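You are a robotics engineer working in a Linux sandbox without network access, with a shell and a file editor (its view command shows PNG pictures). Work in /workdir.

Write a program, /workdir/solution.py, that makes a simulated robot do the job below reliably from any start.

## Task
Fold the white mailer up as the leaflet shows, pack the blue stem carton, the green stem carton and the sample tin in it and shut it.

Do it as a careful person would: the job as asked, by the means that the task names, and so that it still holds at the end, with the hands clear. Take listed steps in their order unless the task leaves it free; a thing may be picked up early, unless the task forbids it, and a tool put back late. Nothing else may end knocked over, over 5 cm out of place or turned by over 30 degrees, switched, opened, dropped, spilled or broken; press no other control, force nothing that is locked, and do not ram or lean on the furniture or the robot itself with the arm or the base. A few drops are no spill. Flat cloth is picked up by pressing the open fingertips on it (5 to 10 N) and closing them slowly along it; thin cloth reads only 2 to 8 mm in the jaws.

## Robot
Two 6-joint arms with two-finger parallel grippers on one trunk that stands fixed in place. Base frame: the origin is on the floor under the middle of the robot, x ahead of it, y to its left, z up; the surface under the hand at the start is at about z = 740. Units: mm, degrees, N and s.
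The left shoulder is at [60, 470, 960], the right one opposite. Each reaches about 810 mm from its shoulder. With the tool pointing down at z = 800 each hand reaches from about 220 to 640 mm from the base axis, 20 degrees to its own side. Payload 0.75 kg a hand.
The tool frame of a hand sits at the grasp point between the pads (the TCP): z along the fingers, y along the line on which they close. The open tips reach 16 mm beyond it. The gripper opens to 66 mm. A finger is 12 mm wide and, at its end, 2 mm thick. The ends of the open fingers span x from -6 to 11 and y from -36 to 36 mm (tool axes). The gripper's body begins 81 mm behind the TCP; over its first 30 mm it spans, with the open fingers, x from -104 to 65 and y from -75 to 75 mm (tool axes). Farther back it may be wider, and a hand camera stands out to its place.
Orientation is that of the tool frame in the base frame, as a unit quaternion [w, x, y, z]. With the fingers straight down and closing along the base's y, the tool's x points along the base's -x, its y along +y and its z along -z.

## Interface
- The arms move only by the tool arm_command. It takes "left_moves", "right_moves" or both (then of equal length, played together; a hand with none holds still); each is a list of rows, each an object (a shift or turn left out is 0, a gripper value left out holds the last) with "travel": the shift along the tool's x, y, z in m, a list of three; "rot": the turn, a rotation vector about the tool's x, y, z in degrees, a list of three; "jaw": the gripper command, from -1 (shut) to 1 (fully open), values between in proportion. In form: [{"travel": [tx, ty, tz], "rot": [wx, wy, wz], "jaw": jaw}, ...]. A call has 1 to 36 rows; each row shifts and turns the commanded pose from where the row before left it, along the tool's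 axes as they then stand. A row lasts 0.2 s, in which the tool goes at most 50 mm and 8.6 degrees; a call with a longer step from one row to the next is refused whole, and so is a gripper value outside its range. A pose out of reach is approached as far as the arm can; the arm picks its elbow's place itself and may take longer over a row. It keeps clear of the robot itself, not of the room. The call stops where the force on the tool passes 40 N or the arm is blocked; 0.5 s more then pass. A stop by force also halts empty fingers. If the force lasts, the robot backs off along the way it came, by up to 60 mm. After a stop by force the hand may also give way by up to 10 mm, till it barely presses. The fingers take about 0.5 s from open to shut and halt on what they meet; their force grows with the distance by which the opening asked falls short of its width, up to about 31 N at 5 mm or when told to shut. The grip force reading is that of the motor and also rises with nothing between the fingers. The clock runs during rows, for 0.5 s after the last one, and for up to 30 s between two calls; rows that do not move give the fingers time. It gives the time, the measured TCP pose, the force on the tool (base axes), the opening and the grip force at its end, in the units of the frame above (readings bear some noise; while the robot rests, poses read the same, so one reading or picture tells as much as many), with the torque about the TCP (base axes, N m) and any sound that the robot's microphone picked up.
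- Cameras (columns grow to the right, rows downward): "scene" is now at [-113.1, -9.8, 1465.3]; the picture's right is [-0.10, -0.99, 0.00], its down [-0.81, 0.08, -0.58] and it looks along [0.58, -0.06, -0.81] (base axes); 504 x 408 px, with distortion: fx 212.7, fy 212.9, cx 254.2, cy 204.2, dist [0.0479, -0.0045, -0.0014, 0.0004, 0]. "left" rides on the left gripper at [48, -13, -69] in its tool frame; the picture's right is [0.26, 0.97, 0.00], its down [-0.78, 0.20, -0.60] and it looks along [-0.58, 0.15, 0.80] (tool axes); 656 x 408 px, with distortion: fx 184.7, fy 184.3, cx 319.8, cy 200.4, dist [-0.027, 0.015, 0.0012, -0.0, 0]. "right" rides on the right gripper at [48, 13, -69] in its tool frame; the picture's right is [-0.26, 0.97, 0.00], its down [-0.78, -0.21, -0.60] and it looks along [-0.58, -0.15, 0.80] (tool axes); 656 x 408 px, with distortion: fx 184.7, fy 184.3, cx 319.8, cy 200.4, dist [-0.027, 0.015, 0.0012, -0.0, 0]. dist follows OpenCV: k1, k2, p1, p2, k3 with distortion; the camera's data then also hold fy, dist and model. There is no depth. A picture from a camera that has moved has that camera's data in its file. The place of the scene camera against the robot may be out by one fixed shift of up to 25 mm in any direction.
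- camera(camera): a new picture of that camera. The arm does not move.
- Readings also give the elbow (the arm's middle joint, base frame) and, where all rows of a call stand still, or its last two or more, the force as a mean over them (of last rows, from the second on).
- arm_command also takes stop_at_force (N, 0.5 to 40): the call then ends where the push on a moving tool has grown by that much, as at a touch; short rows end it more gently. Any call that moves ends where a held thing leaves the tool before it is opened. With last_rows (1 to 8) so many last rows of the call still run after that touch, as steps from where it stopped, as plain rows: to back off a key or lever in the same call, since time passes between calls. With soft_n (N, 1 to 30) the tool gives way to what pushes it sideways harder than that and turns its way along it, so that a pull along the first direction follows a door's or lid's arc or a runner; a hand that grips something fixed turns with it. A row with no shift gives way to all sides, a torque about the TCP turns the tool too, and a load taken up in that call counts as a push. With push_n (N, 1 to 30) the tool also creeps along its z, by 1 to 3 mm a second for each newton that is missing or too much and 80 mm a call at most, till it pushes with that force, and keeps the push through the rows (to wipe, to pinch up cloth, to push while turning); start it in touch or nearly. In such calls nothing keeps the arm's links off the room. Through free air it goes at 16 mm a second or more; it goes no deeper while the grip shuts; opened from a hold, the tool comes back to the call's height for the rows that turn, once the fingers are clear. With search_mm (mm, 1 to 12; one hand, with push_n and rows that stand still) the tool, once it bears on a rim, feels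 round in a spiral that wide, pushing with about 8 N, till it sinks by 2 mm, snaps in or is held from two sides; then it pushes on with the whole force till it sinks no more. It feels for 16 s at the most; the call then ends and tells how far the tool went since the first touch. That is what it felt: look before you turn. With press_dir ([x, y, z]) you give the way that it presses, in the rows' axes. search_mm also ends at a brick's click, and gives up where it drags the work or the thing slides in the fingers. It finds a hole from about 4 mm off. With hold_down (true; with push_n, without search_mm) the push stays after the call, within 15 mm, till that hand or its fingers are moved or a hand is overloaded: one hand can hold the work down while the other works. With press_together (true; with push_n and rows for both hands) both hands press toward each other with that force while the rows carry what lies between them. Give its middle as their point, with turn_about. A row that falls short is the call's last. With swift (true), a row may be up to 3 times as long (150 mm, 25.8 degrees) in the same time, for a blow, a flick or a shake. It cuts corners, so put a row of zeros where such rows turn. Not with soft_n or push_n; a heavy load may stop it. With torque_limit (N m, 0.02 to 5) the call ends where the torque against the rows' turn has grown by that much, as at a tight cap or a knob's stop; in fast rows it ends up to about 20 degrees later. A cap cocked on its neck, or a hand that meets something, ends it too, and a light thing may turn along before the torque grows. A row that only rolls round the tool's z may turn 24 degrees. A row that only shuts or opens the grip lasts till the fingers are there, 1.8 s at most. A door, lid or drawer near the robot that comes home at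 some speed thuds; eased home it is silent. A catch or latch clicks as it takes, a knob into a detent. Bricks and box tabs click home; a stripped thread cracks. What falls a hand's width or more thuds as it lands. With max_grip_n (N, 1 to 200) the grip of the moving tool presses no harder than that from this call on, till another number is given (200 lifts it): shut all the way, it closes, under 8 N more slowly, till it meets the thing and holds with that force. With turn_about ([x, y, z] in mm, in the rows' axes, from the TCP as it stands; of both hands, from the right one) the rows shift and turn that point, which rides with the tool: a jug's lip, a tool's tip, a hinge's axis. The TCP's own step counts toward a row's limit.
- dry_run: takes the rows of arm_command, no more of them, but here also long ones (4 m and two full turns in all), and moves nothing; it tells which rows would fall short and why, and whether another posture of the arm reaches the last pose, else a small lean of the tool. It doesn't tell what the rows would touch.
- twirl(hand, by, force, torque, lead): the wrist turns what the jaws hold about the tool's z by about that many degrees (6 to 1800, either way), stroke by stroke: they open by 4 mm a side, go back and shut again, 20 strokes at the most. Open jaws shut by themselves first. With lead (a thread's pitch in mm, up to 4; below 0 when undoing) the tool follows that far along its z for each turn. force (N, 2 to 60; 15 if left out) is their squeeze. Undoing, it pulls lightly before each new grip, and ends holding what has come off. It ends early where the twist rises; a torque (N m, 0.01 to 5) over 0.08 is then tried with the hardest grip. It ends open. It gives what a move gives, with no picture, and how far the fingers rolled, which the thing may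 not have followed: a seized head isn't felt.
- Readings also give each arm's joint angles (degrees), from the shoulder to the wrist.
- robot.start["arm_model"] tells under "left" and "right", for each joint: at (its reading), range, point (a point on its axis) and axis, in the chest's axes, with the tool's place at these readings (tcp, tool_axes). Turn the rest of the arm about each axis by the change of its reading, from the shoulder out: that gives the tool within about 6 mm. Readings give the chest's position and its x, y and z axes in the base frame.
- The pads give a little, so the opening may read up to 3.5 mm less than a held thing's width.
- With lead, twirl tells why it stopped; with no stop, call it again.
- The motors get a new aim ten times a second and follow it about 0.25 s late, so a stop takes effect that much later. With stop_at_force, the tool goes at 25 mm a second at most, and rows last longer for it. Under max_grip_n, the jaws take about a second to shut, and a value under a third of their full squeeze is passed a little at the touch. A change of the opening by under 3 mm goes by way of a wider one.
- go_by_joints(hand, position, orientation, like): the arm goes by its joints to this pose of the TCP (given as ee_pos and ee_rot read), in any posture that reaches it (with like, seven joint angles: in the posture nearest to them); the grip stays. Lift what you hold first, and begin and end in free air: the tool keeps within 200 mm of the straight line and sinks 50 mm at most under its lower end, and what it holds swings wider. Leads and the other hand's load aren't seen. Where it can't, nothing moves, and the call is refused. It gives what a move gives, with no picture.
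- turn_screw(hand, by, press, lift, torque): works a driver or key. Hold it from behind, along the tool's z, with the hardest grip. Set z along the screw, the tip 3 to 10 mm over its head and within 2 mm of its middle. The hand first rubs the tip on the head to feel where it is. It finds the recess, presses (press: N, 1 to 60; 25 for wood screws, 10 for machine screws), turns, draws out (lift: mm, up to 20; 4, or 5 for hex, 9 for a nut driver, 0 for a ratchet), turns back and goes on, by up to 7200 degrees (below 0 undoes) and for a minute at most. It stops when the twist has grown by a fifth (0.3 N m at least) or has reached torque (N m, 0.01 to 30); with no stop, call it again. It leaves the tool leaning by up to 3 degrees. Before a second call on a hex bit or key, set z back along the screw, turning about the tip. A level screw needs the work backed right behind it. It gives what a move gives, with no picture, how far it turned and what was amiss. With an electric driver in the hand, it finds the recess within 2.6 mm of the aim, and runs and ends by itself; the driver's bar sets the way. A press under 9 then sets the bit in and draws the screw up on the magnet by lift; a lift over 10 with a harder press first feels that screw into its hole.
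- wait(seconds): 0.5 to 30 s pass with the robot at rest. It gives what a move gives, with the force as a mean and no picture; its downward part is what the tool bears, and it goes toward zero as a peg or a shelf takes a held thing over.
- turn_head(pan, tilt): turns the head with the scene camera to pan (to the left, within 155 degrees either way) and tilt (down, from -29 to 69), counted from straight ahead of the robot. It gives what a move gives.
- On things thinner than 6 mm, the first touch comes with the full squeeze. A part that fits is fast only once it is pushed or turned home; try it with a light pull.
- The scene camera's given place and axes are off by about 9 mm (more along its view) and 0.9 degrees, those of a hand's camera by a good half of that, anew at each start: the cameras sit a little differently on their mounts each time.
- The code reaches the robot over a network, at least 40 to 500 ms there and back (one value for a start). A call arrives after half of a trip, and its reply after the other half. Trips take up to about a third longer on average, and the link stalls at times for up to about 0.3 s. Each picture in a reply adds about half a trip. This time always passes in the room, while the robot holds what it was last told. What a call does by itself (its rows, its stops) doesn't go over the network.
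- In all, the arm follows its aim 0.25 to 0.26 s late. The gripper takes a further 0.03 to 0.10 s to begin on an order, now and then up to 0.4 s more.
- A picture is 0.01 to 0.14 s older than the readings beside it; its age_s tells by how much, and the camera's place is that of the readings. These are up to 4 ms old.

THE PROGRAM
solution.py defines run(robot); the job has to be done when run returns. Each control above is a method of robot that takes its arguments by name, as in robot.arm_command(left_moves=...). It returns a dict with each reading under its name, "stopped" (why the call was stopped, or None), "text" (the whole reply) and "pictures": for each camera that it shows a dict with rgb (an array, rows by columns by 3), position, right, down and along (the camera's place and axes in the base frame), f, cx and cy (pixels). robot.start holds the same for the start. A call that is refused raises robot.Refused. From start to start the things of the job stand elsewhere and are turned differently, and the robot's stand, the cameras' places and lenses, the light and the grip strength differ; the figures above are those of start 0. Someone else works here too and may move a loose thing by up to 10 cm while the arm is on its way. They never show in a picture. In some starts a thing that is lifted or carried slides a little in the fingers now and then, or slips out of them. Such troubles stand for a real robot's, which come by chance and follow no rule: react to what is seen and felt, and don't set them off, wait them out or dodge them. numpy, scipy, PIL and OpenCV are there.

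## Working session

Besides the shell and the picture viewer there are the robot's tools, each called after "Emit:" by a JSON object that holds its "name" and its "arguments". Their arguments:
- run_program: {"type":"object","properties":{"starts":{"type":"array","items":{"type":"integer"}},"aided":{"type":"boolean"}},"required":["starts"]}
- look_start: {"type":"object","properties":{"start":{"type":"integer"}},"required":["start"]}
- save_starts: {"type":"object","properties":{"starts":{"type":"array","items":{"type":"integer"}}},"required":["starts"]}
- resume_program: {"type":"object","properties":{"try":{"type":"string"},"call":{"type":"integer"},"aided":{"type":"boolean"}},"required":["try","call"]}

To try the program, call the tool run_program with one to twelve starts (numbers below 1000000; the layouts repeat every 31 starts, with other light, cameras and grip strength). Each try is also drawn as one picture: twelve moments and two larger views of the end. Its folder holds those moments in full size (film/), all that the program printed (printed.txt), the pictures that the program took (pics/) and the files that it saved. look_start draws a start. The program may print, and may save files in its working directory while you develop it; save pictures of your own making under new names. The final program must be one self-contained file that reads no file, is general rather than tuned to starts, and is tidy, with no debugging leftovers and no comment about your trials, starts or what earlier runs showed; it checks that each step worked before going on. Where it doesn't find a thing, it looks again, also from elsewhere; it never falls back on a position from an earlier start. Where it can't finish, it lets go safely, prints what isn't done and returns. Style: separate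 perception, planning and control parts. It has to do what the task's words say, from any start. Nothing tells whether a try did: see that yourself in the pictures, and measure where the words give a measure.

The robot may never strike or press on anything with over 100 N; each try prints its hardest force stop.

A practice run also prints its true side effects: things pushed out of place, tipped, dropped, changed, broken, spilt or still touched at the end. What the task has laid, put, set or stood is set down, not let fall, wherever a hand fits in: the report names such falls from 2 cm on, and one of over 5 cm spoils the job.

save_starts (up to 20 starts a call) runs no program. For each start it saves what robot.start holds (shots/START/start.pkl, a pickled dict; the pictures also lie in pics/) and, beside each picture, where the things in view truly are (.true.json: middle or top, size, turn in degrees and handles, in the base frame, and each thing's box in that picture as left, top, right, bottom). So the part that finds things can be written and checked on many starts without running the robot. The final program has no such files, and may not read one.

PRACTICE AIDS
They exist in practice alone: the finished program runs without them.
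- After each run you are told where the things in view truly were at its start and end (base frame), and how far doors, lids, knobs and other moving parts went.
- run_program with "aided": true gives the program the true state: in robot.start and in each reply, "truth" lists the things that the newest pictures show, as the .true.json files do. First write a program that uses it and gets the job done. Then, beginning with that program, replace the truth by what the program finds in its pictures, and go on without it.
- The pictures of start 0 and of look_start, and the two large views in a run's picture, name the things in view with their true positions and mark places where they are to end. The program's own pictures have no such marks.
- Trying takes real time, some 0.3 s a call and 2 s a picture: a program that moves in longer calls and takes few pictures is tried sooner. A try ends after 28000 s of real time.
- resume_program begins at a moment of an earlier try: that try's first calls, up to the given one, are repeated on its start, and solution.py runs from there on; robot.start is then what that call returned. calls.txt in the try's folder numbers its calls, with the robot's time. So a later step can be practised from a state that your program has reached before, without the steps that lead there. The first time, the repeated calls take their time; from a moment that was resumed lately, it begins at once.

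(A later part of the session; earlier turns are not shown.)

```bash
cd /workdir && cat src/30_vision.py
```

```text
# ======================================================================
# Perception: pictures, and the mailer's edges in them
# ======================================================================

EDGE_SPACING = 3.5


def reported_camera(picture):
    left, _, right = np.linalg.svd(np.c_[picture["right"], picture["down"], picture["along"]])
    return pose(picture["position"], left @ right)


def slopes_of(image, blur):
    """The image's gradient, with strong edges levelled off."""
    slopes = np.array([gaussian_filter(image, blur, order=order) for order in ((0, 1), (1, 0))]) * blur
    return slopes / (np.hypot(*slopes) + 0.04)


class View:
    """A picture with its camera's place and a mask of what the robot hides."""

    def __init__(self, picture, camera, spread):
        self.rgb = np.asarray(picture["rgb"])
        self.shade = np.log(gaussian_filter(self.rgb.mean(2), 0.6) + 40)
        self.focal = np.array([picture["f"], picture.get("fy", picture["f"])])
        self.centre = np.array([picture["cx"], picture["cy"]])
        self.distortion = np.array(picture.get("dist", np.zeros(5)), float)
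        self.camera, self.reported = camera, reported_camera(picture)
        self.spread = np.repeat(spread, 3).astype(float)
        self.robot_depth = np.full(self.shade.shape, np.inf, np.float32)
        self.filtered = {}

    def slopes(self, blur):
        if ("slopes", blur) not in self.filtered:
            self.filtered["slopes", blur] = slopes_of(self.shade, blur)
        return self.filtered["slopes", blur]

    def brownness(self, blur):
        """From 0 to 1: how much browner than its surroundings each pixel is."""
        if ("brown", blur) not in self.filtered:
            red, _, blue = np.moveaxis(self.rgb + 15.0, 2, 0)
            tint = gaussian_filter(np.log(red / blue), 0.8 * blur)
            around = cv2.medianBlur(np.clip(tint * 200 + 100, 0, 255).astype(np.uint8), 31) / 200 - 0.5
            self.filtered["brown", blur] = np.clip((tint - around - 0.02) / 0.2, 0, 1)
        return self.filtered["brown", blur]

    def with_shade(self, shade):
        other = copy.copy(self)
        other.shade, other.filtered = shade, {}
        return other

    def pixels(self, points, camera=None):
        local = apply(inverse(self.camera if camera is None else camera), points)
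        depth = np.maximum(local[..., 2], np.hypot(local[..., 0], local[..., 1]) / 2.6 + 1e-6)
        x, y = local[..., 0] / depth, local[..., 1] / depth
        k1, k2, p1, p2, k3 = self.distortion
        r2 = x * x + y * y
        radial = 1 + r2 * (k1 + r2 * (k2 + r2 * k3))
        return np.stack([x * radial + 2 * p1 * x * y + p2 * (r2 + 2 * x * x),
                         y * radial + 2 * p2 * x * y + p1 * (r2 + 2 * y * y)], -1) * self.focal + self.centre

    def hide(self, blocks, margin=3):
        """Note convex blocks of the robot that may stand in front of things."""
        share = np.linspace(0, 1, 9)[:, None, None, None]
        for block in blocks:
            points = (share * block[:, None] + (1 - share) * block[None]).reshape(-1, 3)
            local = apply(inverse(self.camera), points)
            ahead = local[:, 2] > 1
            if ahead.sum() < 3:
                continue
            hull = cv2.convexHull(np.round(self.pixels(points[ahead])).astype(np.int32))
            cover = cv2.fillConvexPoly(np.zeros(self.shade.shape, np.uint8), hull, 1)
            cover = cv2.polylines(cover, [hull], True, 1, 2 * margin) > 0
            self.robot_depth[cover] = np.minimum(self.robot_depth[cover], np.linalg.norm(local[ahead], axis=1).min())

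    def shows(self, points, camera=None):
        """Which points lie in the picture and not behind the robot."""
        camera = self.camera if camera is None else camera
        column, row = np.moveaxis(np.round(self.pixels(points, camera)).astype(int), -1, 0)
        height, width = self.shade.shape
        inside = (column > 2) & (column < width - 3) & (row > 2) & (row < height - 3)
        depth = self.robot_depth[row.clip(0, height - 1), column.clip(0, width - 1)]
        return inside & (np.linalg.norm(points - camera[:3, 3], axis=-1) < depth)

    def across(self, points, along, outward, camera=None):
        """Pixels of edge points, and the edges' outward normals in the picture."""
        pixels = self.pixels(points, camera)
        normals = unit(self.pixels(points + along, camera) - pixels)[:, ::-1] * (1, -1)
        flip = np.sign(((self.pixels(points + outward, camera) - pixels) * normals).sum(1))
        return pixels, normals * flip[:, None]


def sample(image, pixels):
    return map_coordinates(image, [pixels[..., 1], pixels[..., 0]], order=1, mode="nearest")


def outline_samples(outline, spacing):
    """Points along a closed anticlockwise outline, with their tangents and outward normals."""
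    points, tangents = [], []
    for start, end in zip(outline, np.roll(outline, -1, 0)):
        count = max(1, round(np.linalg.norm(end - start) / spacing))
        points += [start + (end - start) * (index + 0.5) / count for index in range(count)]
        tangents += [unit(end - start)] * count
    points, tangents = (np.pad(np.array(part), ((0, 0), (0, 1))) for part in (points, tangents))
    return points, tangents, np.cross(tangents, UP)


class CardEdges:
    """Sample points on the cut edges and creases of all panels."""

    def __init__(self):
        parts, names = [], list(PANELS)
        for index, (name, panel) in enumerate(PANELS.items()):
            for outline in [panel.outline] + (SLOTS if name == "floor" else []):
                points, along, outward = outline_samples(outline, EDGE_SPACING)
                neighbour = np.full(len(points), -1)
                for key, other in PANELS.items():
                    if key == panel.parent or other.parent == name:
                        neighbour[other.outside_by(points + 0.5 * outward) < 0] = names.index(key)
                parts.append((points, along, outward, neighbour, np.full(len(points), index)))
        self.points, self.along, self.outward, self.neighbour, self.panel = map(np.concatenate, zip(*parts))
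        self.moved_by = np.zeros((len(PANELS), len(CREASES)), bool)
        for index, name in enumerate(PANELS):
            while name != "floor":
                self.moved_by[index, CREASES.index(name)] = True
                name = PANELS[name].parent

    def panels_moved_by(self, creases):
        return self.moved_by[:, [CREASES.index(name) for name in creases]].any(1)


EDGES = CardEdges()
ALL_PANELS = np.ones(len(PANELS), bool)


def card_on_rays(frames, panels, eye, points, own_panels=()):
    """Which points have one of the given panels in front of them, and which have one behind them."""
    before, behind = np.zeros((2, len(points)), bool)
    for index, (name, frame) in enumerate(frames.items()):
        if panels[index]:
            start, ends = apply(inverse(frame), eye), apply(inverse(frame), points)
            share = start[2] / (start[2] - ends[:, 2] + 1e-9)
            hit = PANELS[name].outside_by(start + (ends - start) * share[:, None]) < np.where(share < 1, 1.0, -1.0)
            hit &= (share > 0) & np.all([own != index for own in own_panels], 0)
            before |= hit & (share < 1)
            behind |= hit & (share >= 1)
    return before, behind


class Contours:
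    """The edge samples of some panels that a camera should see.

    A cut edge shows as a dark brown band, so the picture grows darker from
    the panel's face onto the band, and from any card behind onto it too.
    """

    def __init__(self, frames, view, camera, panels=ALL_PANELS):
        eye, stack = camera[:3, 3], np.array(list(frames.values()))
        own = stack[EDGES.panel]
        along, outward, middle = (np.einsum("nij,nj->ni", own[:, :3, :3], part)
                                  for part in (EDGES.along, EDGES.outward, EDGES.points))
        middle = middle + own[:, :3, 3]
        sight = unit(eye - middle)
        face = own[:, :3, 2] * np.sign(dot(sight, own[:, :3, 2]))[:, None]
        cut = EDGES.neighbour < 0
        corner = ~cut & (dot(sight, own[:, :3, 2]) < 0) & (dot(sight, stack[EDGES.neighbour, :3, 2]) > 0)
        band = cut * dot(sight, outward) * 2 * HALF_THICK * view.focal[0] / np.linalg.norm(eye - middle, axis=1)
        near = np.flatnonzero(panels[EDGES.panel] & ((cut | corner) & (dot(sight, face) > 0.12) | (band > 1.5)))
        index = np.r_[near, np.flatnonzero(panels[EDGES.panel] & (band > 1.5) & (middle[:, 2] > TABLE_Z + 8))]
        side = np.where(np.arange(len(index)) < len(near), 1, -1)[:, None]
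        bulge = np.where(corner[:, None], unit(face + outward - sight * dot(sight, face + outward)[:, None]), face)
        points = middle[index] + side * HALF_THICK * bulge[index]
        outward = side * (outward - face * (band > 0)[:, None])[index]
        hidden, on_card = card_on_rays(frames, panels, eye, points, (EDGES.panel[index], EDGES.neighbour[index]))
        from_face = (side[:, 0] > 0) & (dot(sight, face) > 0.12)[index]
        darker = np.where(from_face, (band[index] > 0.7) | ~on_card & (face[index, 2] > 0.8), on_card)
        keep = ~hidden & view.shows(points, camera)
        self.view, self.camera = view, camera
        self.panel, self.points, self.darker = EDGES.panel[index[keep]], points[keep], darker[keep]
        self.pixels, self.normals = view.across(self.points, along[index[keep]], outward[keep], camera)
        lengths = np.linalg.norm(view.pixels(self.points + along[index[keep]] * EDGE_SPACING, camera) - self.pixels, axis=1)
        self.weights = np.clip(lengths / 3, 0, 1) * np.where(darker | ~on_card, 1, 0.4)[keep]
        self.bands = middle[index[keep & (side[:, 0] < 0)]]

    def support(self, blur, motions=np.eye(4)[None]):
        """How well the picture bears the contours out, after each of some rigid motions."""
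        def moved(points):
            return self.view.pixels(points @ motions[:, :3, :3].transpose(0, 2, 1) + motions[:, None, :3, 3], self.camera)

        slopes = np.stack([sample(slope, moved(self.points)) for slope in self.view.slopes(blur)], -1)
        drop, skew = -dot(slopes, self.normals), np.abs(dot(slopes, self.normals[:, ::-1] * (1, -1)))
        evidence = np.where(self.darker, np.maximum(drop, -0.1) - 0.3 * skew, np.abs(drop) - skew) - 0.2
        return evidence @ self.weights + (sample(self.view.brownness(blur), moved(self.bands)) - 0.25).sum(1)


def find_steps(view, pixels, normals, reach, darker=True):
    """Along each normal, the offset and strength of the best step in brightness."""
    pitch = 0.25 if reach < 5 else 0.5
    offsets = np.arange(-reach - 1, reach + 1.01, pitch)
    profiles = np.exp(sample(view.shade, pixels[:, None] + normals[:, None] * offsets[:, None]))
    slopes = -gaussian_filter1d(profiles, 0.5 / pitch, axis=1, order=1, mode="nearest") / pitch
    slopes = np.where(np.reshape(darker, (-1, 1)), slopes, np.abs(slopes)) / profiles.max(1, keepdims=True)
    peaks = np.zeros_like(slopes)
    peaks[:, 1:-1] = slopes[:, 1:-1] * (slopes[:, 1:-1] >= np.maximum(slopes[:, :-2], slopes[:, 2:]))
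    best = (np.sqrt(peaks.clip(0, 0.12)) * np.exp(-0.4 * (offsets / reach) ** 2)).argmax(1)
    return offsets[best], peaks[np.arange(len(best)), best]


def pull_on_points(view, camera, points, normals):
    """How far each pixel moves along its normal when its point moves along x, y and z."""
    pixels = view.pixels(points, camera)
    return np.stack([dot(view.pixels(points + 0.1 * axis, camera) - pixels, normals) * 10 for axis in np.eye(3)], 1)


class Fit:
    """The mailer's model, and the cameras' places, drawn onto the edges in some views."""

    def __init__(self, views, guess, spread, reaches=(10, 7, 5, 3, 2, 2), panels=ALL_PANELS):
        self.views, self.mailer, self.panels = views, Mailer(guess), panels
        self.camera_steps = np.zeros((len(views), 6))
        self.guess = np.array([guess[name] for name in FREEDOMS])
        spreads = [[spread.get(name, 1e-3) for name in FREEDOMS]] + [view.spread for view in views]
        self.prior = np.concatenate(spreads) ** -2.0
        for reach in reaches:
            self.improve(reach)

    @property
    def cameras(self):
        return [nudged(view.camera, step) for view, step in zip(self.views, self.camera_steps)]

    def improve(self, reach):
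        count = len(FREEDOMS)
        values = np.array([self.mailer[name] for name in FREEDOMS])
        self.information = np.diag(self.prior)
        gradient = -self.prior * np.r_[values - self.guess, self.camera_steps.ravel()]
        frames = self.mailer.panel_frames()
        pivots = np.array([apply(frames[name], PANELS[name].pivot) for name in CREASES])
        axes = np.array([frames[name][:3, :3] @ PANELS[name].axis for name in CREASES])
        self.expected, self.found = np.zeros((2, len(PANELS)))
        for number, (view, camera) in enumerate(zip(self.views, self.cameras)):
            seen = Contours(frames, view, camera, self.panels)
            if len(seen.points) == 0:
                continue
            offsets, strength = find_steps(view, seen.pixels, seen.normals, reach, seen.darker)
            pull = pull_on_points(view, camera, seen.points, seen.normals)
            rows = np.zeros((len(pull), len(self.prior)))
            rows[:, :6] = np.c_[pull, np.cross(seen.points - frames["floor"][:3, 3], pull)]
            swing = np.einsum("nkj,nj->nk", np.cross(axes, seen.points[:, None] - pivots), pull)
            rows[:, 6:count] = swing * EDGES.moved_by[seen.panel]
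            rows[:, 3:count] *= RAD
            first = count + 6 * number
            rows[:, first:first + 6] = -np.c_[pull, np.cross(seen.points - camera[:3, 3], pull) * RAD]
            scale = max(0.5, reach / 3)
            weights = seen.weights * np.clip(strength / 0.05, 0, 1) / (1 + (offsets / scale) ** 2) ** 2 / (2 * scale) ** 2
            self.information += rows.T @ (rows * weights[:, None])
            gradient += rows.T @ (weights * offsets)
            self.expected += np.bincount(seen.panel, seen.weights, len(PANELS))
            self.found += np.bincount(seen.panel, seen.weights * (strength > 0.02) * (np.abs(offsets) < 1.3), len(PANELS))
        step = np.linalg.solve(self.information, gradient)
        self.mailer = Mailer(zip(FREEDOMS, values + step[:count]))
        self.camera_steps += step[count:].reshape(-1, 6)

    @property
    def agreement(self):
        """The share of the edges in view that lie where the model has them."""
        return self.found.sum() / max(self.expected.sum(), 1)

    def confirms(self, name):
        """Whether the edges that a crease moves were seen where the model has them."""
        moved = EDGES.panels_moved_by([name])
        return self.found[moved].sum() > max(8, 0.6 * self.expected[moved].sum())


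def best_place(views, guess, panels, shifts, turns):
    """The mailer after the shift and turn on the table that the views bear out best."""
    steps = cuboid(shifts, shifts, turns)
    frame, contours = guess.frame, [Contours(guess.panel_frames(), view, view.camera, panels) for view in views]
    motions = np.array([nudged(frame, np.array([x, y, 0, 0, 0, yaw])) for x, y, yaw in steps]) @ inverse(frame)
    support = [sum(seen.support(2.0, part) for seen in contours) for part in np.array_split(motions, len(shifts))]
    x, y, yaw = steps[np.argmax(np.concatenate(support))]
    return guess.changed({"x": guess["x"] + x, "y": guess["y"] + y, "yaw": guess["yaw"] + yaw})


def search_mailer(view, guess, unknown):
    """Find the mailer in a view from afar after it has been moved."""
    known = ~EDGES.panels_moved_by(unknown)
    rough = best_place([view], guess, known, np.arange(-120, 121, 8), np.arange(-44, 45, 4))
    return best_place([view], rough, known, np.arange(-9, 10, 3), np.arange(-6, 7, 2))


def refit_mailer(views, guess, ranges):
    """Find the mailer again after it may have strayed; some creases may stand anywhere in a range."""
    def spreads(mailer):
        creases = {name: 3.0 if abs(mailer[name]) > 3 or name in ranges else 1.0 for name in CREASES}
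        return {**creases, "x": 3.0, "y": 3.0, "yaw": 1.5}

    unknown = [name for name in CREASES if name in ranges]
    known = ~EDGES.panels_moved_by(unknown)
    fit = Fit(views, best_place(views, guess, known, np.linspace(-8, 8, 9), np.linspace(-5, 5, 9)), spreads(guess), (5, 3, 2), known)
    mailer = fit.mailer
    while unknown:
        name = unknown.pop(0)
        known = ~EDGES.panels_moved_by(unknown)
        angles = np.arange(*ranges[name], 1.5)
        states = [mailer.changed({name: angle}) for angle in angles]
        support = [sum(Contours(frames, view, camera, known).support(1.3)[0] for view, camera in zip(views, fit.cameras))
                   for frames in map(Mailer.panel_frames, states)]
        mailer = states[np.argmax(support - np.abs(angles - guess[name]) / 20)]
    return Fit(views, mailer, spreads(mailer), (4, 3, 2, 2))


def find_flat_blank(view):
    """Search the whole table for the outline of the flat blank."""
    cell, half = 4.0, 75
    xs, ys = np.arange(-100, 950, cell), np.arange(-800, 650, cell)
    grid = np.stack([*np.meshgrid(xs, ys), np.full((len(ys), len(xs)), TABLE_Z)], -1)
    slopes = (slopes_of(sample(view.shade, view.pixels(grid)), 1.5) * view.shows(grid)).astype(np.float32)
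    beside = EDGES.points + 5 * EDGES.outward
    free = np.all([panel.outside_by(beside) > 0 for panel in PANELS.values()], 0)
    found = []
    for yaw in np.arange(-180, 180, 3.0):
        cells = np.round(EDGES.points[free] @ turn(UP * yaw).T / cell).astype(int) + half
        pattern = np.zeros((2, 2 * half + 1, 2 * half + 1), np.float32)
        pattern[:, cells[:, 1], cells[:, 0]] = -(EDGES.outward[free] @ turn(UP * yaw).T)[:, :2].T
        score = sum(cv2.matchTemplate(slope, part, cv2.TM_CCORR) for slope, part in zip(slopes, pattern))
        row, column = np.unravel_index(score.argmax(), score.shape)
        found.append((score.max() / np.hypot(*pattern).sum(), xs[column + half], ys[row + half], yaw))
    _, x, y, yaw = max(found)
    return Fit([view], Mailer({"x": x, "y": y, "yaw": yaw}), {"x": 50, "y": 50, "yaw": 10}, (5, 4, 3, 2, 2))


def locate_camera(view, mailer):
    """Find where a hand's camera truly is from the flat blank that it sees."""
    seen = Contours(mailer.panel_frames(), view, view.camera)
    points, normals = seen.points, seen.normals
    slopes = view.slopes(2.5) * np.isinf(view.robot_depth)
    angles = np.arange(-2.5 * view.spread[3], 2.51 * view.spread[3], 1.25)

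    def score(step):
        pixels = view.pixels(points[::2], nudged(view.camera, step))
        return -sum(sample(slope, pixels) @ normal for slope, normal in zip(slopes, normals[::2].T))

    view.camera = nudged(view.camera, max((np.r_[0, 0, 0, view.camera[:3, :3] @ lean]
                                           for lean in cuboid(angles, angles, (-6, -3, 0, 3, 6))), key=score))
    view.spread = np.repeat((20.0, 5.0), 3)
    return Fit([view], mailer, {}, (14, 10, 8, 6, 4, 3, 2, 2))


def locate_fingers(views, mount, opening):
    """Find a camera's place on its hand from the outline of the open fingertips."""
    near, far = np.array([4.85, 0, 0]), np.array([-4.85, 0, 0])
    edges = [(near, near + (7.2, 11.9, -30), (1, 1, 0.5)), (far, far + (-10.7, 2.8, -30), (-1, -1, 0)),
             (near, far, (0, -1, 1))]
    samples = [((start + (end - start) * share + (0, opening / 2, 0)) * (1, side, 1),
                unit(end - start) * (1, side, 1), np.multiply(outward, (1, side, 1)))
               for start, end, outward in edges for side in (-1, 1) for share in np.linspace(0.15, 0.85, 10)]
    points, along, outward = map(np.array, zip(*samples))
    view = views[0].with_shade(np.percentile([other.shade for other in views], 80, axis=0))
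    slopes = view.slopes(2.0)
    _, normals = view.across(points, along, -outward, mount)
    shifts = cuboid(*[np.arange(-15, 15.1, 1.0)] * 3)
    pixels = view.pixels(points - shifts[:, None], mount)
    scores = -sum(sample(slope, pixels) @ normal for slope, normal in zip(slopes, normals.T))
    step = np.r_[shifts[scores.argmax()], 0, 0, 0]
    prior = np.repeat((20.0, 1.0), 3) ** -2
    for reach in (4, 3, 2, 2):
        camera = nudged(mount, step)
        pixels, normals = view.across(points, along, -outward, camera)
        offsets, strength = find_steps(view, pixels, normals, reach)
        pull = pull_on_points(view, camera, points, normals)
        rows = -np.c_[pull, np.cross(points - camera[:3, 3], pull) * RAD]
        weights = np.clip(strength / 0.05, 0, 1) / (1 + offsets ** 2) ** 2
        information = rows.T @ (rows * weights[:, None]) + np.diag(prior)
        step += np.linalg.solve(information, rows.T @ (weights * offsets) - prior * step)
    return nudged(mount, step), information


class Calibration:
    """Learns both arms' errors from where their cameras were found to be."""

    def __init__(self, models, mailer):
        self.models, self.mailer, self.first_guess = models, mailer, mailer
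        self.sightings, self.mounts = [], {}

    @staticmethod
    def weight(information, floor):
        covariance = np.linalg.inv(information) + np.diag(np.repeat(floor, 3) ** 2)
        return np.linalg.cholesky(np.linalg.inv(covariance)).T

    def add_sighting(self, hand, joints, fit):
        on_blank = inverse(fit.mailer.frame) @ fit.cameras[0]
        self.sightings.append((hand, joints, on_blank, self.weight(fit.information[-6:, -6:], (0.3, 0.08))))

    def add_mount(self, hand, mount, information):
        self.mounts[hand] = mount, self.weight(information, (0.1, 0.02))

    def unpack(self, values):
        place = {name: self.first_guess[name] + value for name, value in zip(("x", "y", "yaw"), values)}
        return self.first_guess.changed(place), dict(zip(HANDS, values[3:].reshape(2, -1)))

    def misfit(self, values):
        mailer, errors = self.unpack(values)
        frame = mailer.frame
        parts = [values[:3] / (20, 20, 3)] + [errors[hand] / ArmModel.ERROR_SPREAD for hand in HANDS]
        parts += [weight @ difference(self.models[hand].mount(errors[hand]), mount)
                  for hand, (mount, weight) in self.mounts.items()]
        parts += [weight @ difference(self.models[hand].camera(joints, errors[hand]), frame @ on_blank)
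                  for hand, joints, on_blank, weight in self.sightings]
        return np.concatenate(parts)

    def solve(self):
        """Update the arms' models and the blank's place; give each sighting's misfit."""
        place = [self.mailer[name] - self.first_guess[name] for name in ("x", "y", "yaw")]
        values = np.concatenate([place] + [self.models[hand].errors for hand in HANDS])
        for tolerance in (np.inf, 6, 3):
            misfit = self.misfit(values)
            rows = np.array([self.misfit(values + 0.01 * axis) - misfit for axis in np.eye(len(values))]).T * 100
            weights = 1 / np.sqrt(1 + (misfit / tolerance) ** 2)
            values -= np.linalg.lstsq(rows * weights[:, None], misfit * weights, rcond=None)[0]
        self.mailer, errors = self.unpack(values)
        for hand in HANDS:
            self.models[hand].errors = errors[hand]
        return np.sqrt((self.misfit(values)[-6 * len(self.sightings):].reshape(-1, 6) ** 2).mean(1))
```

```bash
cd /workdir && cat src/50_plan.py src/55_folds.py
```

```text
# ======================================================================
# Planning
# ======================================================================


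def attitude(along, camera_side):
    """The hand's rotation with the fingers along one direction and its camera toward another."""
    z = unit(along)
    y = unit(np.cross(z, camera_side))
    return np.c_[np.cross(y, z), y, z]


def parking_pose(hand):
    return pose((330, -SIDE[hand] * 400, TABLE_Z + 240), attitude(-UP, -X_AXIS))


def survey_poses(model, mailer, count=9):
    """Poses from which a hand's camera sees the flat blank, chosen to reveal the arm's errors."""
    middle = apply(mailer.frame, (0, 40, 0))
    outward = unit((middle - model.shoulder) * (1, 1, 0))
    sideways = np.cross(UP, outward)
    random = np.random.default_rng(0)
    options = []
    for _ in range(3000):
        lean, sway, twist, ahead, aside, height = random.uniform((-.4, -.8, -170, -130, -130, 70),
                                                                 (1.1, .8, 170, 100, 130, 160))
        rotation = attitude(lean * outward + sway * sideways - UP, -outward) @ turn(UP * twist)
        target = pose(middle + ahead * outward + aside * sideways + height * UP, rotation)
        camera = target @ model.camera_mount
        sight = camera[:3, :3] @ unit((0, -0.25, 1))
        if sight[2] > -0.7 or sight @ unit(middle - camera[:3, 3]) < 0.93:
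            continue
        joints = model.posture(target)
        if joints is not None and model.margin(joints) > 8 and joints[4] > 20 and (target[0, 3] > 340 or height > 130):
            effects = [difference(model.camera(joints, errors), camera)
                       for errors in model.errors + np.diag(ArmModel.ERROR_SPREAD) * 0.1]
            options.append((target, joints, np.array(effects) * 10 / np.repeat((0.5, 0.15), 3)))
        if len(options) == 80:
            break
    information, chosen = np.eye(len(ArmModel.ERROR_SPREAD)), []
    for _ in range(min(count, len(options))):
        gains = [np.linalg.slogdet(information + effects @ effects.T)[1] for _, _, effects in options]
        chosen.append(options.pop(int(np.argmax(gains))))
        information = information + chosen[-1][2] @ chosen[-1][2].T
    return [target for target, joints, _ in sorted(chosen, key=lambda option: option[1][5])]


def for_hand(hand, frame):
    """A pose in the mailer's frame that was laid out for the right hand, for either hand."""
    return frame if hand == "right" else np.diag((-1.0, 1, 1, 1)) @ frame @ np.diag((1.0, -1, 1, 1))


def stance(hand, along, camera_side):
    """A hand's rotation in the mailer's frame, given as for the right hand."""
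    return for_hand(hand, pose(rotation=attitude(along, camera_side)))[:3, :3]


@functools.cache
def finger_points(opening):
    """Points along the edges of both fingers, in the hand's frame."""
    return np.concatenate([filled(block, 20) for block in finger_blocks(opening)])


def touching(mailer, name, spot, rotation, face=-1, opening=0.0):
    """The hand's pose with the shut fingers, or one open one, against a panel's outer (-1) or inner face."""
    panel_frame = mailer.panel_frames()[name]
    rotation, normal = mailer.frame[:3, :3] @ rotation, panel_frame[:3, 2] * face
    hand = fingertip_at(apply(panel_frame, (*spot, 0)), rotation, opening, normal)
    points = finger_points(opening)
    points = apply(inverse(panel_frame) @ hand, points[points[:, 1] * (rotation[:, 1] @ normal) * opening >= 0])
    depth = (-face * points[PANELS[name].outside_by(points) < 0, 2]).max()
    return shifted(hand, normal * (depth + HALF_THICK))


def folding_force(mailer, crease, name, spot):
    """The force at a spot of a panel that bends a crease on."""
    frames, hinge = mailer.panel_frames(), PANELS[crease]
    way = np.cross(frames[crease][:3, :3] @ hinge.axis, apply(frames[name], (*spot, 0)) - apply(frames[crease], hinge.pivot))
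    return way / (way @ way) * CREASE_STRENGTH * np.ptp(hinge.outline @ hinge.axis[:2])


def angles_between(first, last, step=5.0):
    return np.linspace(first, last, int(abs(last - first) / step) + 2)


def edge_path(mailer, name, spot, rotation, angles, press, opening):
    """Poses in which the pad of the outer finger carries a panel's free edge along its arc."""
    outward = np.cross(UP, PANELS[name].axis)
    corner = np.array([-4.9 * np.clip(30 * rotation[2, 0], -1, 1), np.sign(rotation[:, 1] @ outward) * opening / 2, 0])
    rotation = mailer.frame[:3, :3] @ rotation
    edge = np.r_[spot, -HALF_THICK]
    corner[2] = np.clip(apply(mailer.panel_frames()[name], edge)[2] - TABLE_Z, 0, 12) / rotation[2, 2]
    frames = [mailer.changed({name: angle}).panel_frames()[name] for angle in angles]
    return [pose(apply(frame, edge - press * outward) - rotation @ corner, rotation) for frame in frames]


def fingertip_at(point, rotation, opening, toward):
    """The hand's pose that puts the inner edge of the fingertip lying toward a direction at a point."""
    return pose(point - rotation[:, 1] * np.sign(rotation[:, 1] @ toward) * opening / 2, rotation)


def leaning(hand, tilt, toward=0.0, camera=180.0):
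    """A hand's rotation in the mailer's frame; headings are given as for the right hand."""
    rotation = turn(np.cross(UP, heading(toward)) * tilt) @ attitude(-UP, heading(camera))
    return for_hand(hand, pose(rotation=rotation))[:3, :3]


def pressing(mailer, hand, spot, rotation, opening):
    """The hand's pose with its fingertips on the flat card; the spot is given as for the right hand."""
    lowest = (finger_points(opening) @ rotation[2]).min()
    return mailer.frame @ pose((SIDE[hand] * spot[0], spot[1], HALF_THICK - lowest), rotation)


@functools.cache
def panel_points(name):
    panel = PANELS[name]
    low, high = panel.outline.min(0) + 3, panel.outline.max(0)
    grid = cuboid(np.arange(low[0], high[0], 8), np.arange(low[1], high[1], 8), [0])
    return np.r_[grid[panel.outside_by(grid) < 0], outline_samples(panel.outline, 5)[0]]


@functools.cache
def hand_shape(opening):
    """Corners of a hand's blocks, their bounding planes, and where each block's planes begin."""
    blocks = finger_blocks(opening) + HAND_BODY
    planes = [np.unique(ConvexHull(block).equations.round(5), axis=0) for block in blocks]
    return (np.concatenate([filled(block, 3) for block in blocks]), np.concatenate(planes),
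            np.cumsum([0] + [len(part) for part in planes[:-1]]))


class Surroundings:
    """What one hand has to keep clear of on its way: the mailer, the things, the other arm, table and stand."""

    def __init__(self, arm, other, mailer, things):
        self.arm = arm
        card = [apply(frame, panel_points(name)) for name, frame in mailer.panel_frames().items()]
        blocks = other.model.blocks(other.joints, other.opening) + list(things)
        self.points = np.concatenate(card + [filled(block, 4) for block in blocks])

    def clearance(self, joints, opening):
        corners, planes, starts = hand_shape(round(opening))
        hand, pivots, _ = self.arm.model.chain(joints)
        gaps = np.maximum.reduceat(planes[:, :3] @ apply(inverse(hand), self.points).T + planes[:, 3:], starts)
        x, _, z = apply(hand, corners).T
        forearm, offsets = pivots[4] - pivots[2], self.points - pivots[2]
        offsets -= np.outer(np.clip(offsets @ forearm / (forearm @ forearm), 0, 1), forearm)
        return min(gaps.min(), z.min() - TABLE_Z, np.maximum(x - STAND_X, z - STAND_Z).min(),
                   np.linalg.norm(offsets, axis=1).min() - 40)

    def shortfall(self, route, opening):
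        """By how much a route through the given postures comes too close; next to its ends it may come closer."""
        path = self.arm.model.joint_path(route, 12.0, 3.0)
        gaps = np.array([self.clearance(joints, opening) for joints in path])
        steps = np.arange(len(path))
        return (np.minimum(np.minimum(gaps[0] + steps, gaps[-1] + steps[::-1]) - 3, 25) - gaps).max()

    def route(self, target, opening, detours):
        """Postures that lead to a pose: straight, or by the first detour that keeps clear."""
        model, best = self.arm.model, None
        for detour in [[]] + detours:
            route = [self.arm.goal] + [model.posture(place) for place in detour + [target]]
            if all(joints is not None for joints in route):
                shortfall = self.shortfall(route, opening)
                if best is None or shortfall < best[0]:
                    best = shortfall, route
                if shortfall <= 2:
                    break
        if best is None:
            raise StepFailed(f"the {self.arm.name} hand cannot reach that far")
        return best[1]
# ======================================================================
# Planning: the folds
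# ======================================================================
# Spots, leans and headings are given as for the right hand.

WAY = {"front": -1, "back": 1}


class Stroke:
    """The way of shut fingers that push a panel round its crease.

    Tables give, against the panel's angle, the hand's lean, the share of the
    folding force that the arm aims ahead for, and how other creases give way.
    """

    def __init__(self, mailer, hand, name, spot, leans, effort, giving=(), face=-1):
        self.mailer, self.hand, self.name, self.face = mailer, hand, name, face
        self.spot = SIDE[hand] * spot[0], spot[1]
        self.leans, self.effort, self.giving = leans, effort, dict(giving)

    def state(self, angle):
        return self.mailer.changed({self.name: angle, **{name: blend(table, angle) for name, table in self.giving.items()}})

    def pose(self, angle):
        return touching(self.state(angle), self.name, self.spot, leaning(self.hand, *blend(self.leans, angle)), self.face)

    def force(self, angle):
        return -self.face * blend(self.effort, angle) * folding_force(self.state(angle), self.name, self.name, self.spot)


def wall_stroke(mailer, wall):
    if wall == "back":
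        return Stroke(mailer, "right", wall, (10, 110), {0: (22, 20, 180)}, {0: 1})
    return Stroke(mailer, "right", wall, (-42, -108), {0: (12, -50, 180)}, {60: 0, 100: 1, 135: 1.2, 150: 1.3})


def ear_stroke(mailer, hand, wall):
    name = f"{hand} {wall} ear"
    leans = {"back": {0: (50, 5, 152), 90: (48, -6, 160), 148: (46, -17, 155)},
             "front": {0: (38, 10, 170), 90: (42, -5, 185), 148: (25, 0, 180)}}[wall]
    giving = {wall: {min(mailer[name], 20): mailer[wall], 40: 93, 90: 89, 148: 80} if mailer[name] < 40 else {0: mailer[wall]}}
    return Stroke(mailer, hand, name, (123, WAY[wall] * 80), leans, {0: 0, 140: 1.4}, giving)


def wing_stroke(mailer, hand):
    name = f"{hand} wing"
    sway = {0: 0, 15: 9, 60: 6, 90: 0, 140: -7} if mailer[name] < 30 else {mailer[name]: 0, 140: -7}
    return Stroke(mailer, hand, name, (118, 160), {0: (55, 28, 180), 90: (55, 10, 180), 148: (58, 0, 180)},
                  {0: 0, 40: 1}, {"lid": {angle: mailer["lid"] + by for angle, by in sway.items()}})


def lid_back_stroke(mailer, hand):
    return Stroke(mailer, hand, "lid", (55, 200), {-65: (36, -60, 300), 0: (42, -90, 320)}, {-15: 1, 0: 0}, face=1)


def lid_down_stroke(mailer, hand):
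    return Stroke(mailer, hand, "lid", (26, 210), {0: (62, 19, 270), 60: (25, 10, 270)}, {0: 0, 10: 1})


def wall_angle(mailer, wall, hand_pose):
    """The angle at which a wall stands when the fingertips bear on its outer face."""
    _, y, z = (inverse(mailer.frame) @ hand_pose)[:3, 3]
    return bearing((WAY[wall] * y - FLOOR_Y, z)) - 2.7


def viewpoint(mailer, hand):
    height = 110 if not 40 < mailer[f"{hand} outer"] < 80 else 150
    return mailer.frame @ pose((SIDE[hand] * 190, 0, height), leaning(hand, 35, 0, 180))


WEDGE_STANCE = attitude((-1.45, 0, -1), -Y_AXIS)
WEDGE_Y = {"front": -109, "back": 103}


def wedging(mailer, x, y, z):
    """The right hand's pose with the tip of its lower finger at a point, ready to slide under the card."""
    return mailer.frame @ fingertip_at(np.array((x, y, z), float), WEDGE_STANCE, FULL_OPENING, -UP)


def prying(mailer, wall, angle, x):
    """The right hand's pose with its lower finger behind a rising wall."""
    rotation = turn(X_AXIS * WAY[wall] * 0.6 * max(0, angle - 15)) @ WEDGE_STANCE
    return touching(mailer.changed({wall: angle}), wall, (x, WEDGE_Y[wall]), rotation, opening=FULL_OPENING)


def laying_back_wall(mailer):
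    """Poses that hook the right hand behind the lid and lay it over with the back wall, and their pushes."""
    def hook(back, gap=13):
        frame = mailer.changed({"back": back, "lid": mailer["lid"] + (back - first) / 5}).panel_frames()["tuck"]
        rotation = mailer.frame[:3, :3] @ leaning("right", *blend({40: (58, -24), 90: (32, 0)}, back))
        return pose(apply(frame, (48, 279.2, -HALF_THICK)) + 36 * rotation[:, 2] + gap * mailer.frame[:3, 1], rotation)

    first = mailer["back"]
    path = [hook(first, 26)] + [hook(back) for back in angles_between(first, max(first, 90), 15)]
    path += [touching(mailer.changed({"back": back, "lid": lid}), name, (10, y), leaning("right", 22, 20))
             for back, lid, name, y in ((115, 8, "tuck", 234), (124, 8, "lid", 204), (134, 6, "lid", 164),
                                        (141, 3, "lid", 129), (143, 0, "back", 110))]
    return path, np.outer([0] * (len(path) - 4) + [1, 2, 4, 6], -UP)


def righting(mailer, hand, wall, angle, gap=0.0):
    """A hand's pose with its fingertips behind a wall that leans outward, or behind the lid on it."""
    name, spot, lean = {"front": ("front", (55, -110, -5.5), (30, 0, 180)), "back": ("lid", (62, 215, -9.5), (42, 10, 180))}[wall]
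    point = apply(mailer.changed({wall: angle}).panel_frames()[name], np.multiply(spot, (SIDE[hand], 1, 1)) - gap * UP)
    return pose(point, mailer.frame[:3, :3] @ leaning(hand, *lean))


def with_side(mailer, hand, outer, hem):
    return mailer.changed({f"{hand} outer": outer, f"{hand} top": hem / 2, f"{hand} inner": hem / 2})


def rolling(mailer, hand, outer, hem):
    """Pose and opening with one fingertip on the inner wall and the other behind the outer wall."""
    frame = inverse(mailer.frame) @ with_side(mailer, hand, outer, hem).panel_frames()[f"{hand} inner"]
    tip = apply(frame, (SIDE[hand] * 204, -7, -HALF_THICK - np.interp(hem, (0, 90), (2, 1))))
    tilt = np.interp(hem, (100, 170), (22, 0))
    span = (FLOOR_X + HALF_THICK + WALL * np.cos(outer * RAD) - abs(tip[0])) / np.cos(tilt * RAD)
    opening = FULL_OPENING if hem < 90 else min(FULL_OPENING, span)
    rotation = turn(X_AXIS * 11) @ leaning(hand, tilt, 0, np.interp(outer, (45, 90), (65, 90)))
    return mailer.frame @ fingertip_at(tip, rotation, opening, -SIDE[hand] * X_AXIS), opening


def rolling_force(mailer, hand, hem):
    inner = f"{hand} inner"
    return folding_force(with_side(mailer, hand, 90, hem), inner, inner, (SIDE[hand] * 204, 0)) * (1 if hem <= 90 else UP)


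def hooking_side(mailer, hand, outer, gap):
    """A hand's pose with its inner finger outside the free edge of a side that stands half up."""
    outward = SIDE[hand] * mailer.frame[:3, 0]
    edge = apply(mailer.changed({f"{hand} outer": outer}).panel_frames()[f"{hand} inner"], (SIDE[hand] * 220, 0, -HALF_THICK))
    rotation = rolling(mailer, hand, outer, 0)[0][:3, :3] @ turn(SIDE[hand] * UP * np.interp(outer, (30, 60), (15, 0)))
    return fingertip_at(edge + gap * outward - 22 * UP, rotation, FULL_OPENING, -outward)


def clamping_side(mailer, hand, x, tilt):
    """A hand's pose with its fingertips low down on both faces of a rolled side wall."""
    return mailer.frame @ pose((SIDE[hand] * x, -7, 6), turn(X_AXIS * 11) @ leaning(hand, tilt, 0, 90))


def pinching_tuck(mailer, hand, lid, tuck, depth=30):
    """A hand's pose with the tuck flap between its fingers, which reach in from the side."""
    frame = mailer.changed({"lid": lid, "tuck": tuck}).panel_frames()["tuck"]
    return frame @ pose((SIDE[hand] * (72 - depth), 260, 0), attitude(-SIDE[hand] * X_AXIS, Y_AXIS))


def straddling(mailer, hand, lid, tuck, depth, tilt):
    """Pose, opening and push with one fingertip on the lid and the other that far down the tuck flap."""
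    state = mailer.changed({"lid": lid, "tuck": tuck})
    frames, spot = state.panel_frames(), (SIDE[hand] * 20, PANELS["tuck"].pivot[1] + depth)
    rotation = mailer.frame[:3, :3] @ leaning(hand, tilt, -90, 180)
    across, normal = mailer.frame[:3, :3] @ turn(X_AXIS * tilt) @ Y_AXIS, frames["lid"][:3, 2]
    tip = apply(frames["tuck"], (*spot, -HALF_THICK))
    opening = (apply(frames["lid"], (0, 200, -HALF_THICK)) - tip) @ normal / (across @ normal)
    push = (0.7 * folding_force(state, "tuck", "tuck", spot)
            + np.clip((lid - 50) / 20, 0, 1) * folding_force(state, "lid", "lid", (0, 175)))
    return pose(tip + across * opening / 2, rotation), opening, push


def pressing_lid(mailer, hand, angle, opening):
    """A hand's pose with its rear finger on the lid and the other in front of the mailer."""
    y, tilt = blend({72: (190, 18), 80: (203, 14), 86: (205, 10)}, angle)
    return touching(mailer.changed({"lid": angle}), "lid", (SIDE[hand] * 20, y), leaning(hand, tilt, -90, 180), opening=opening)
```

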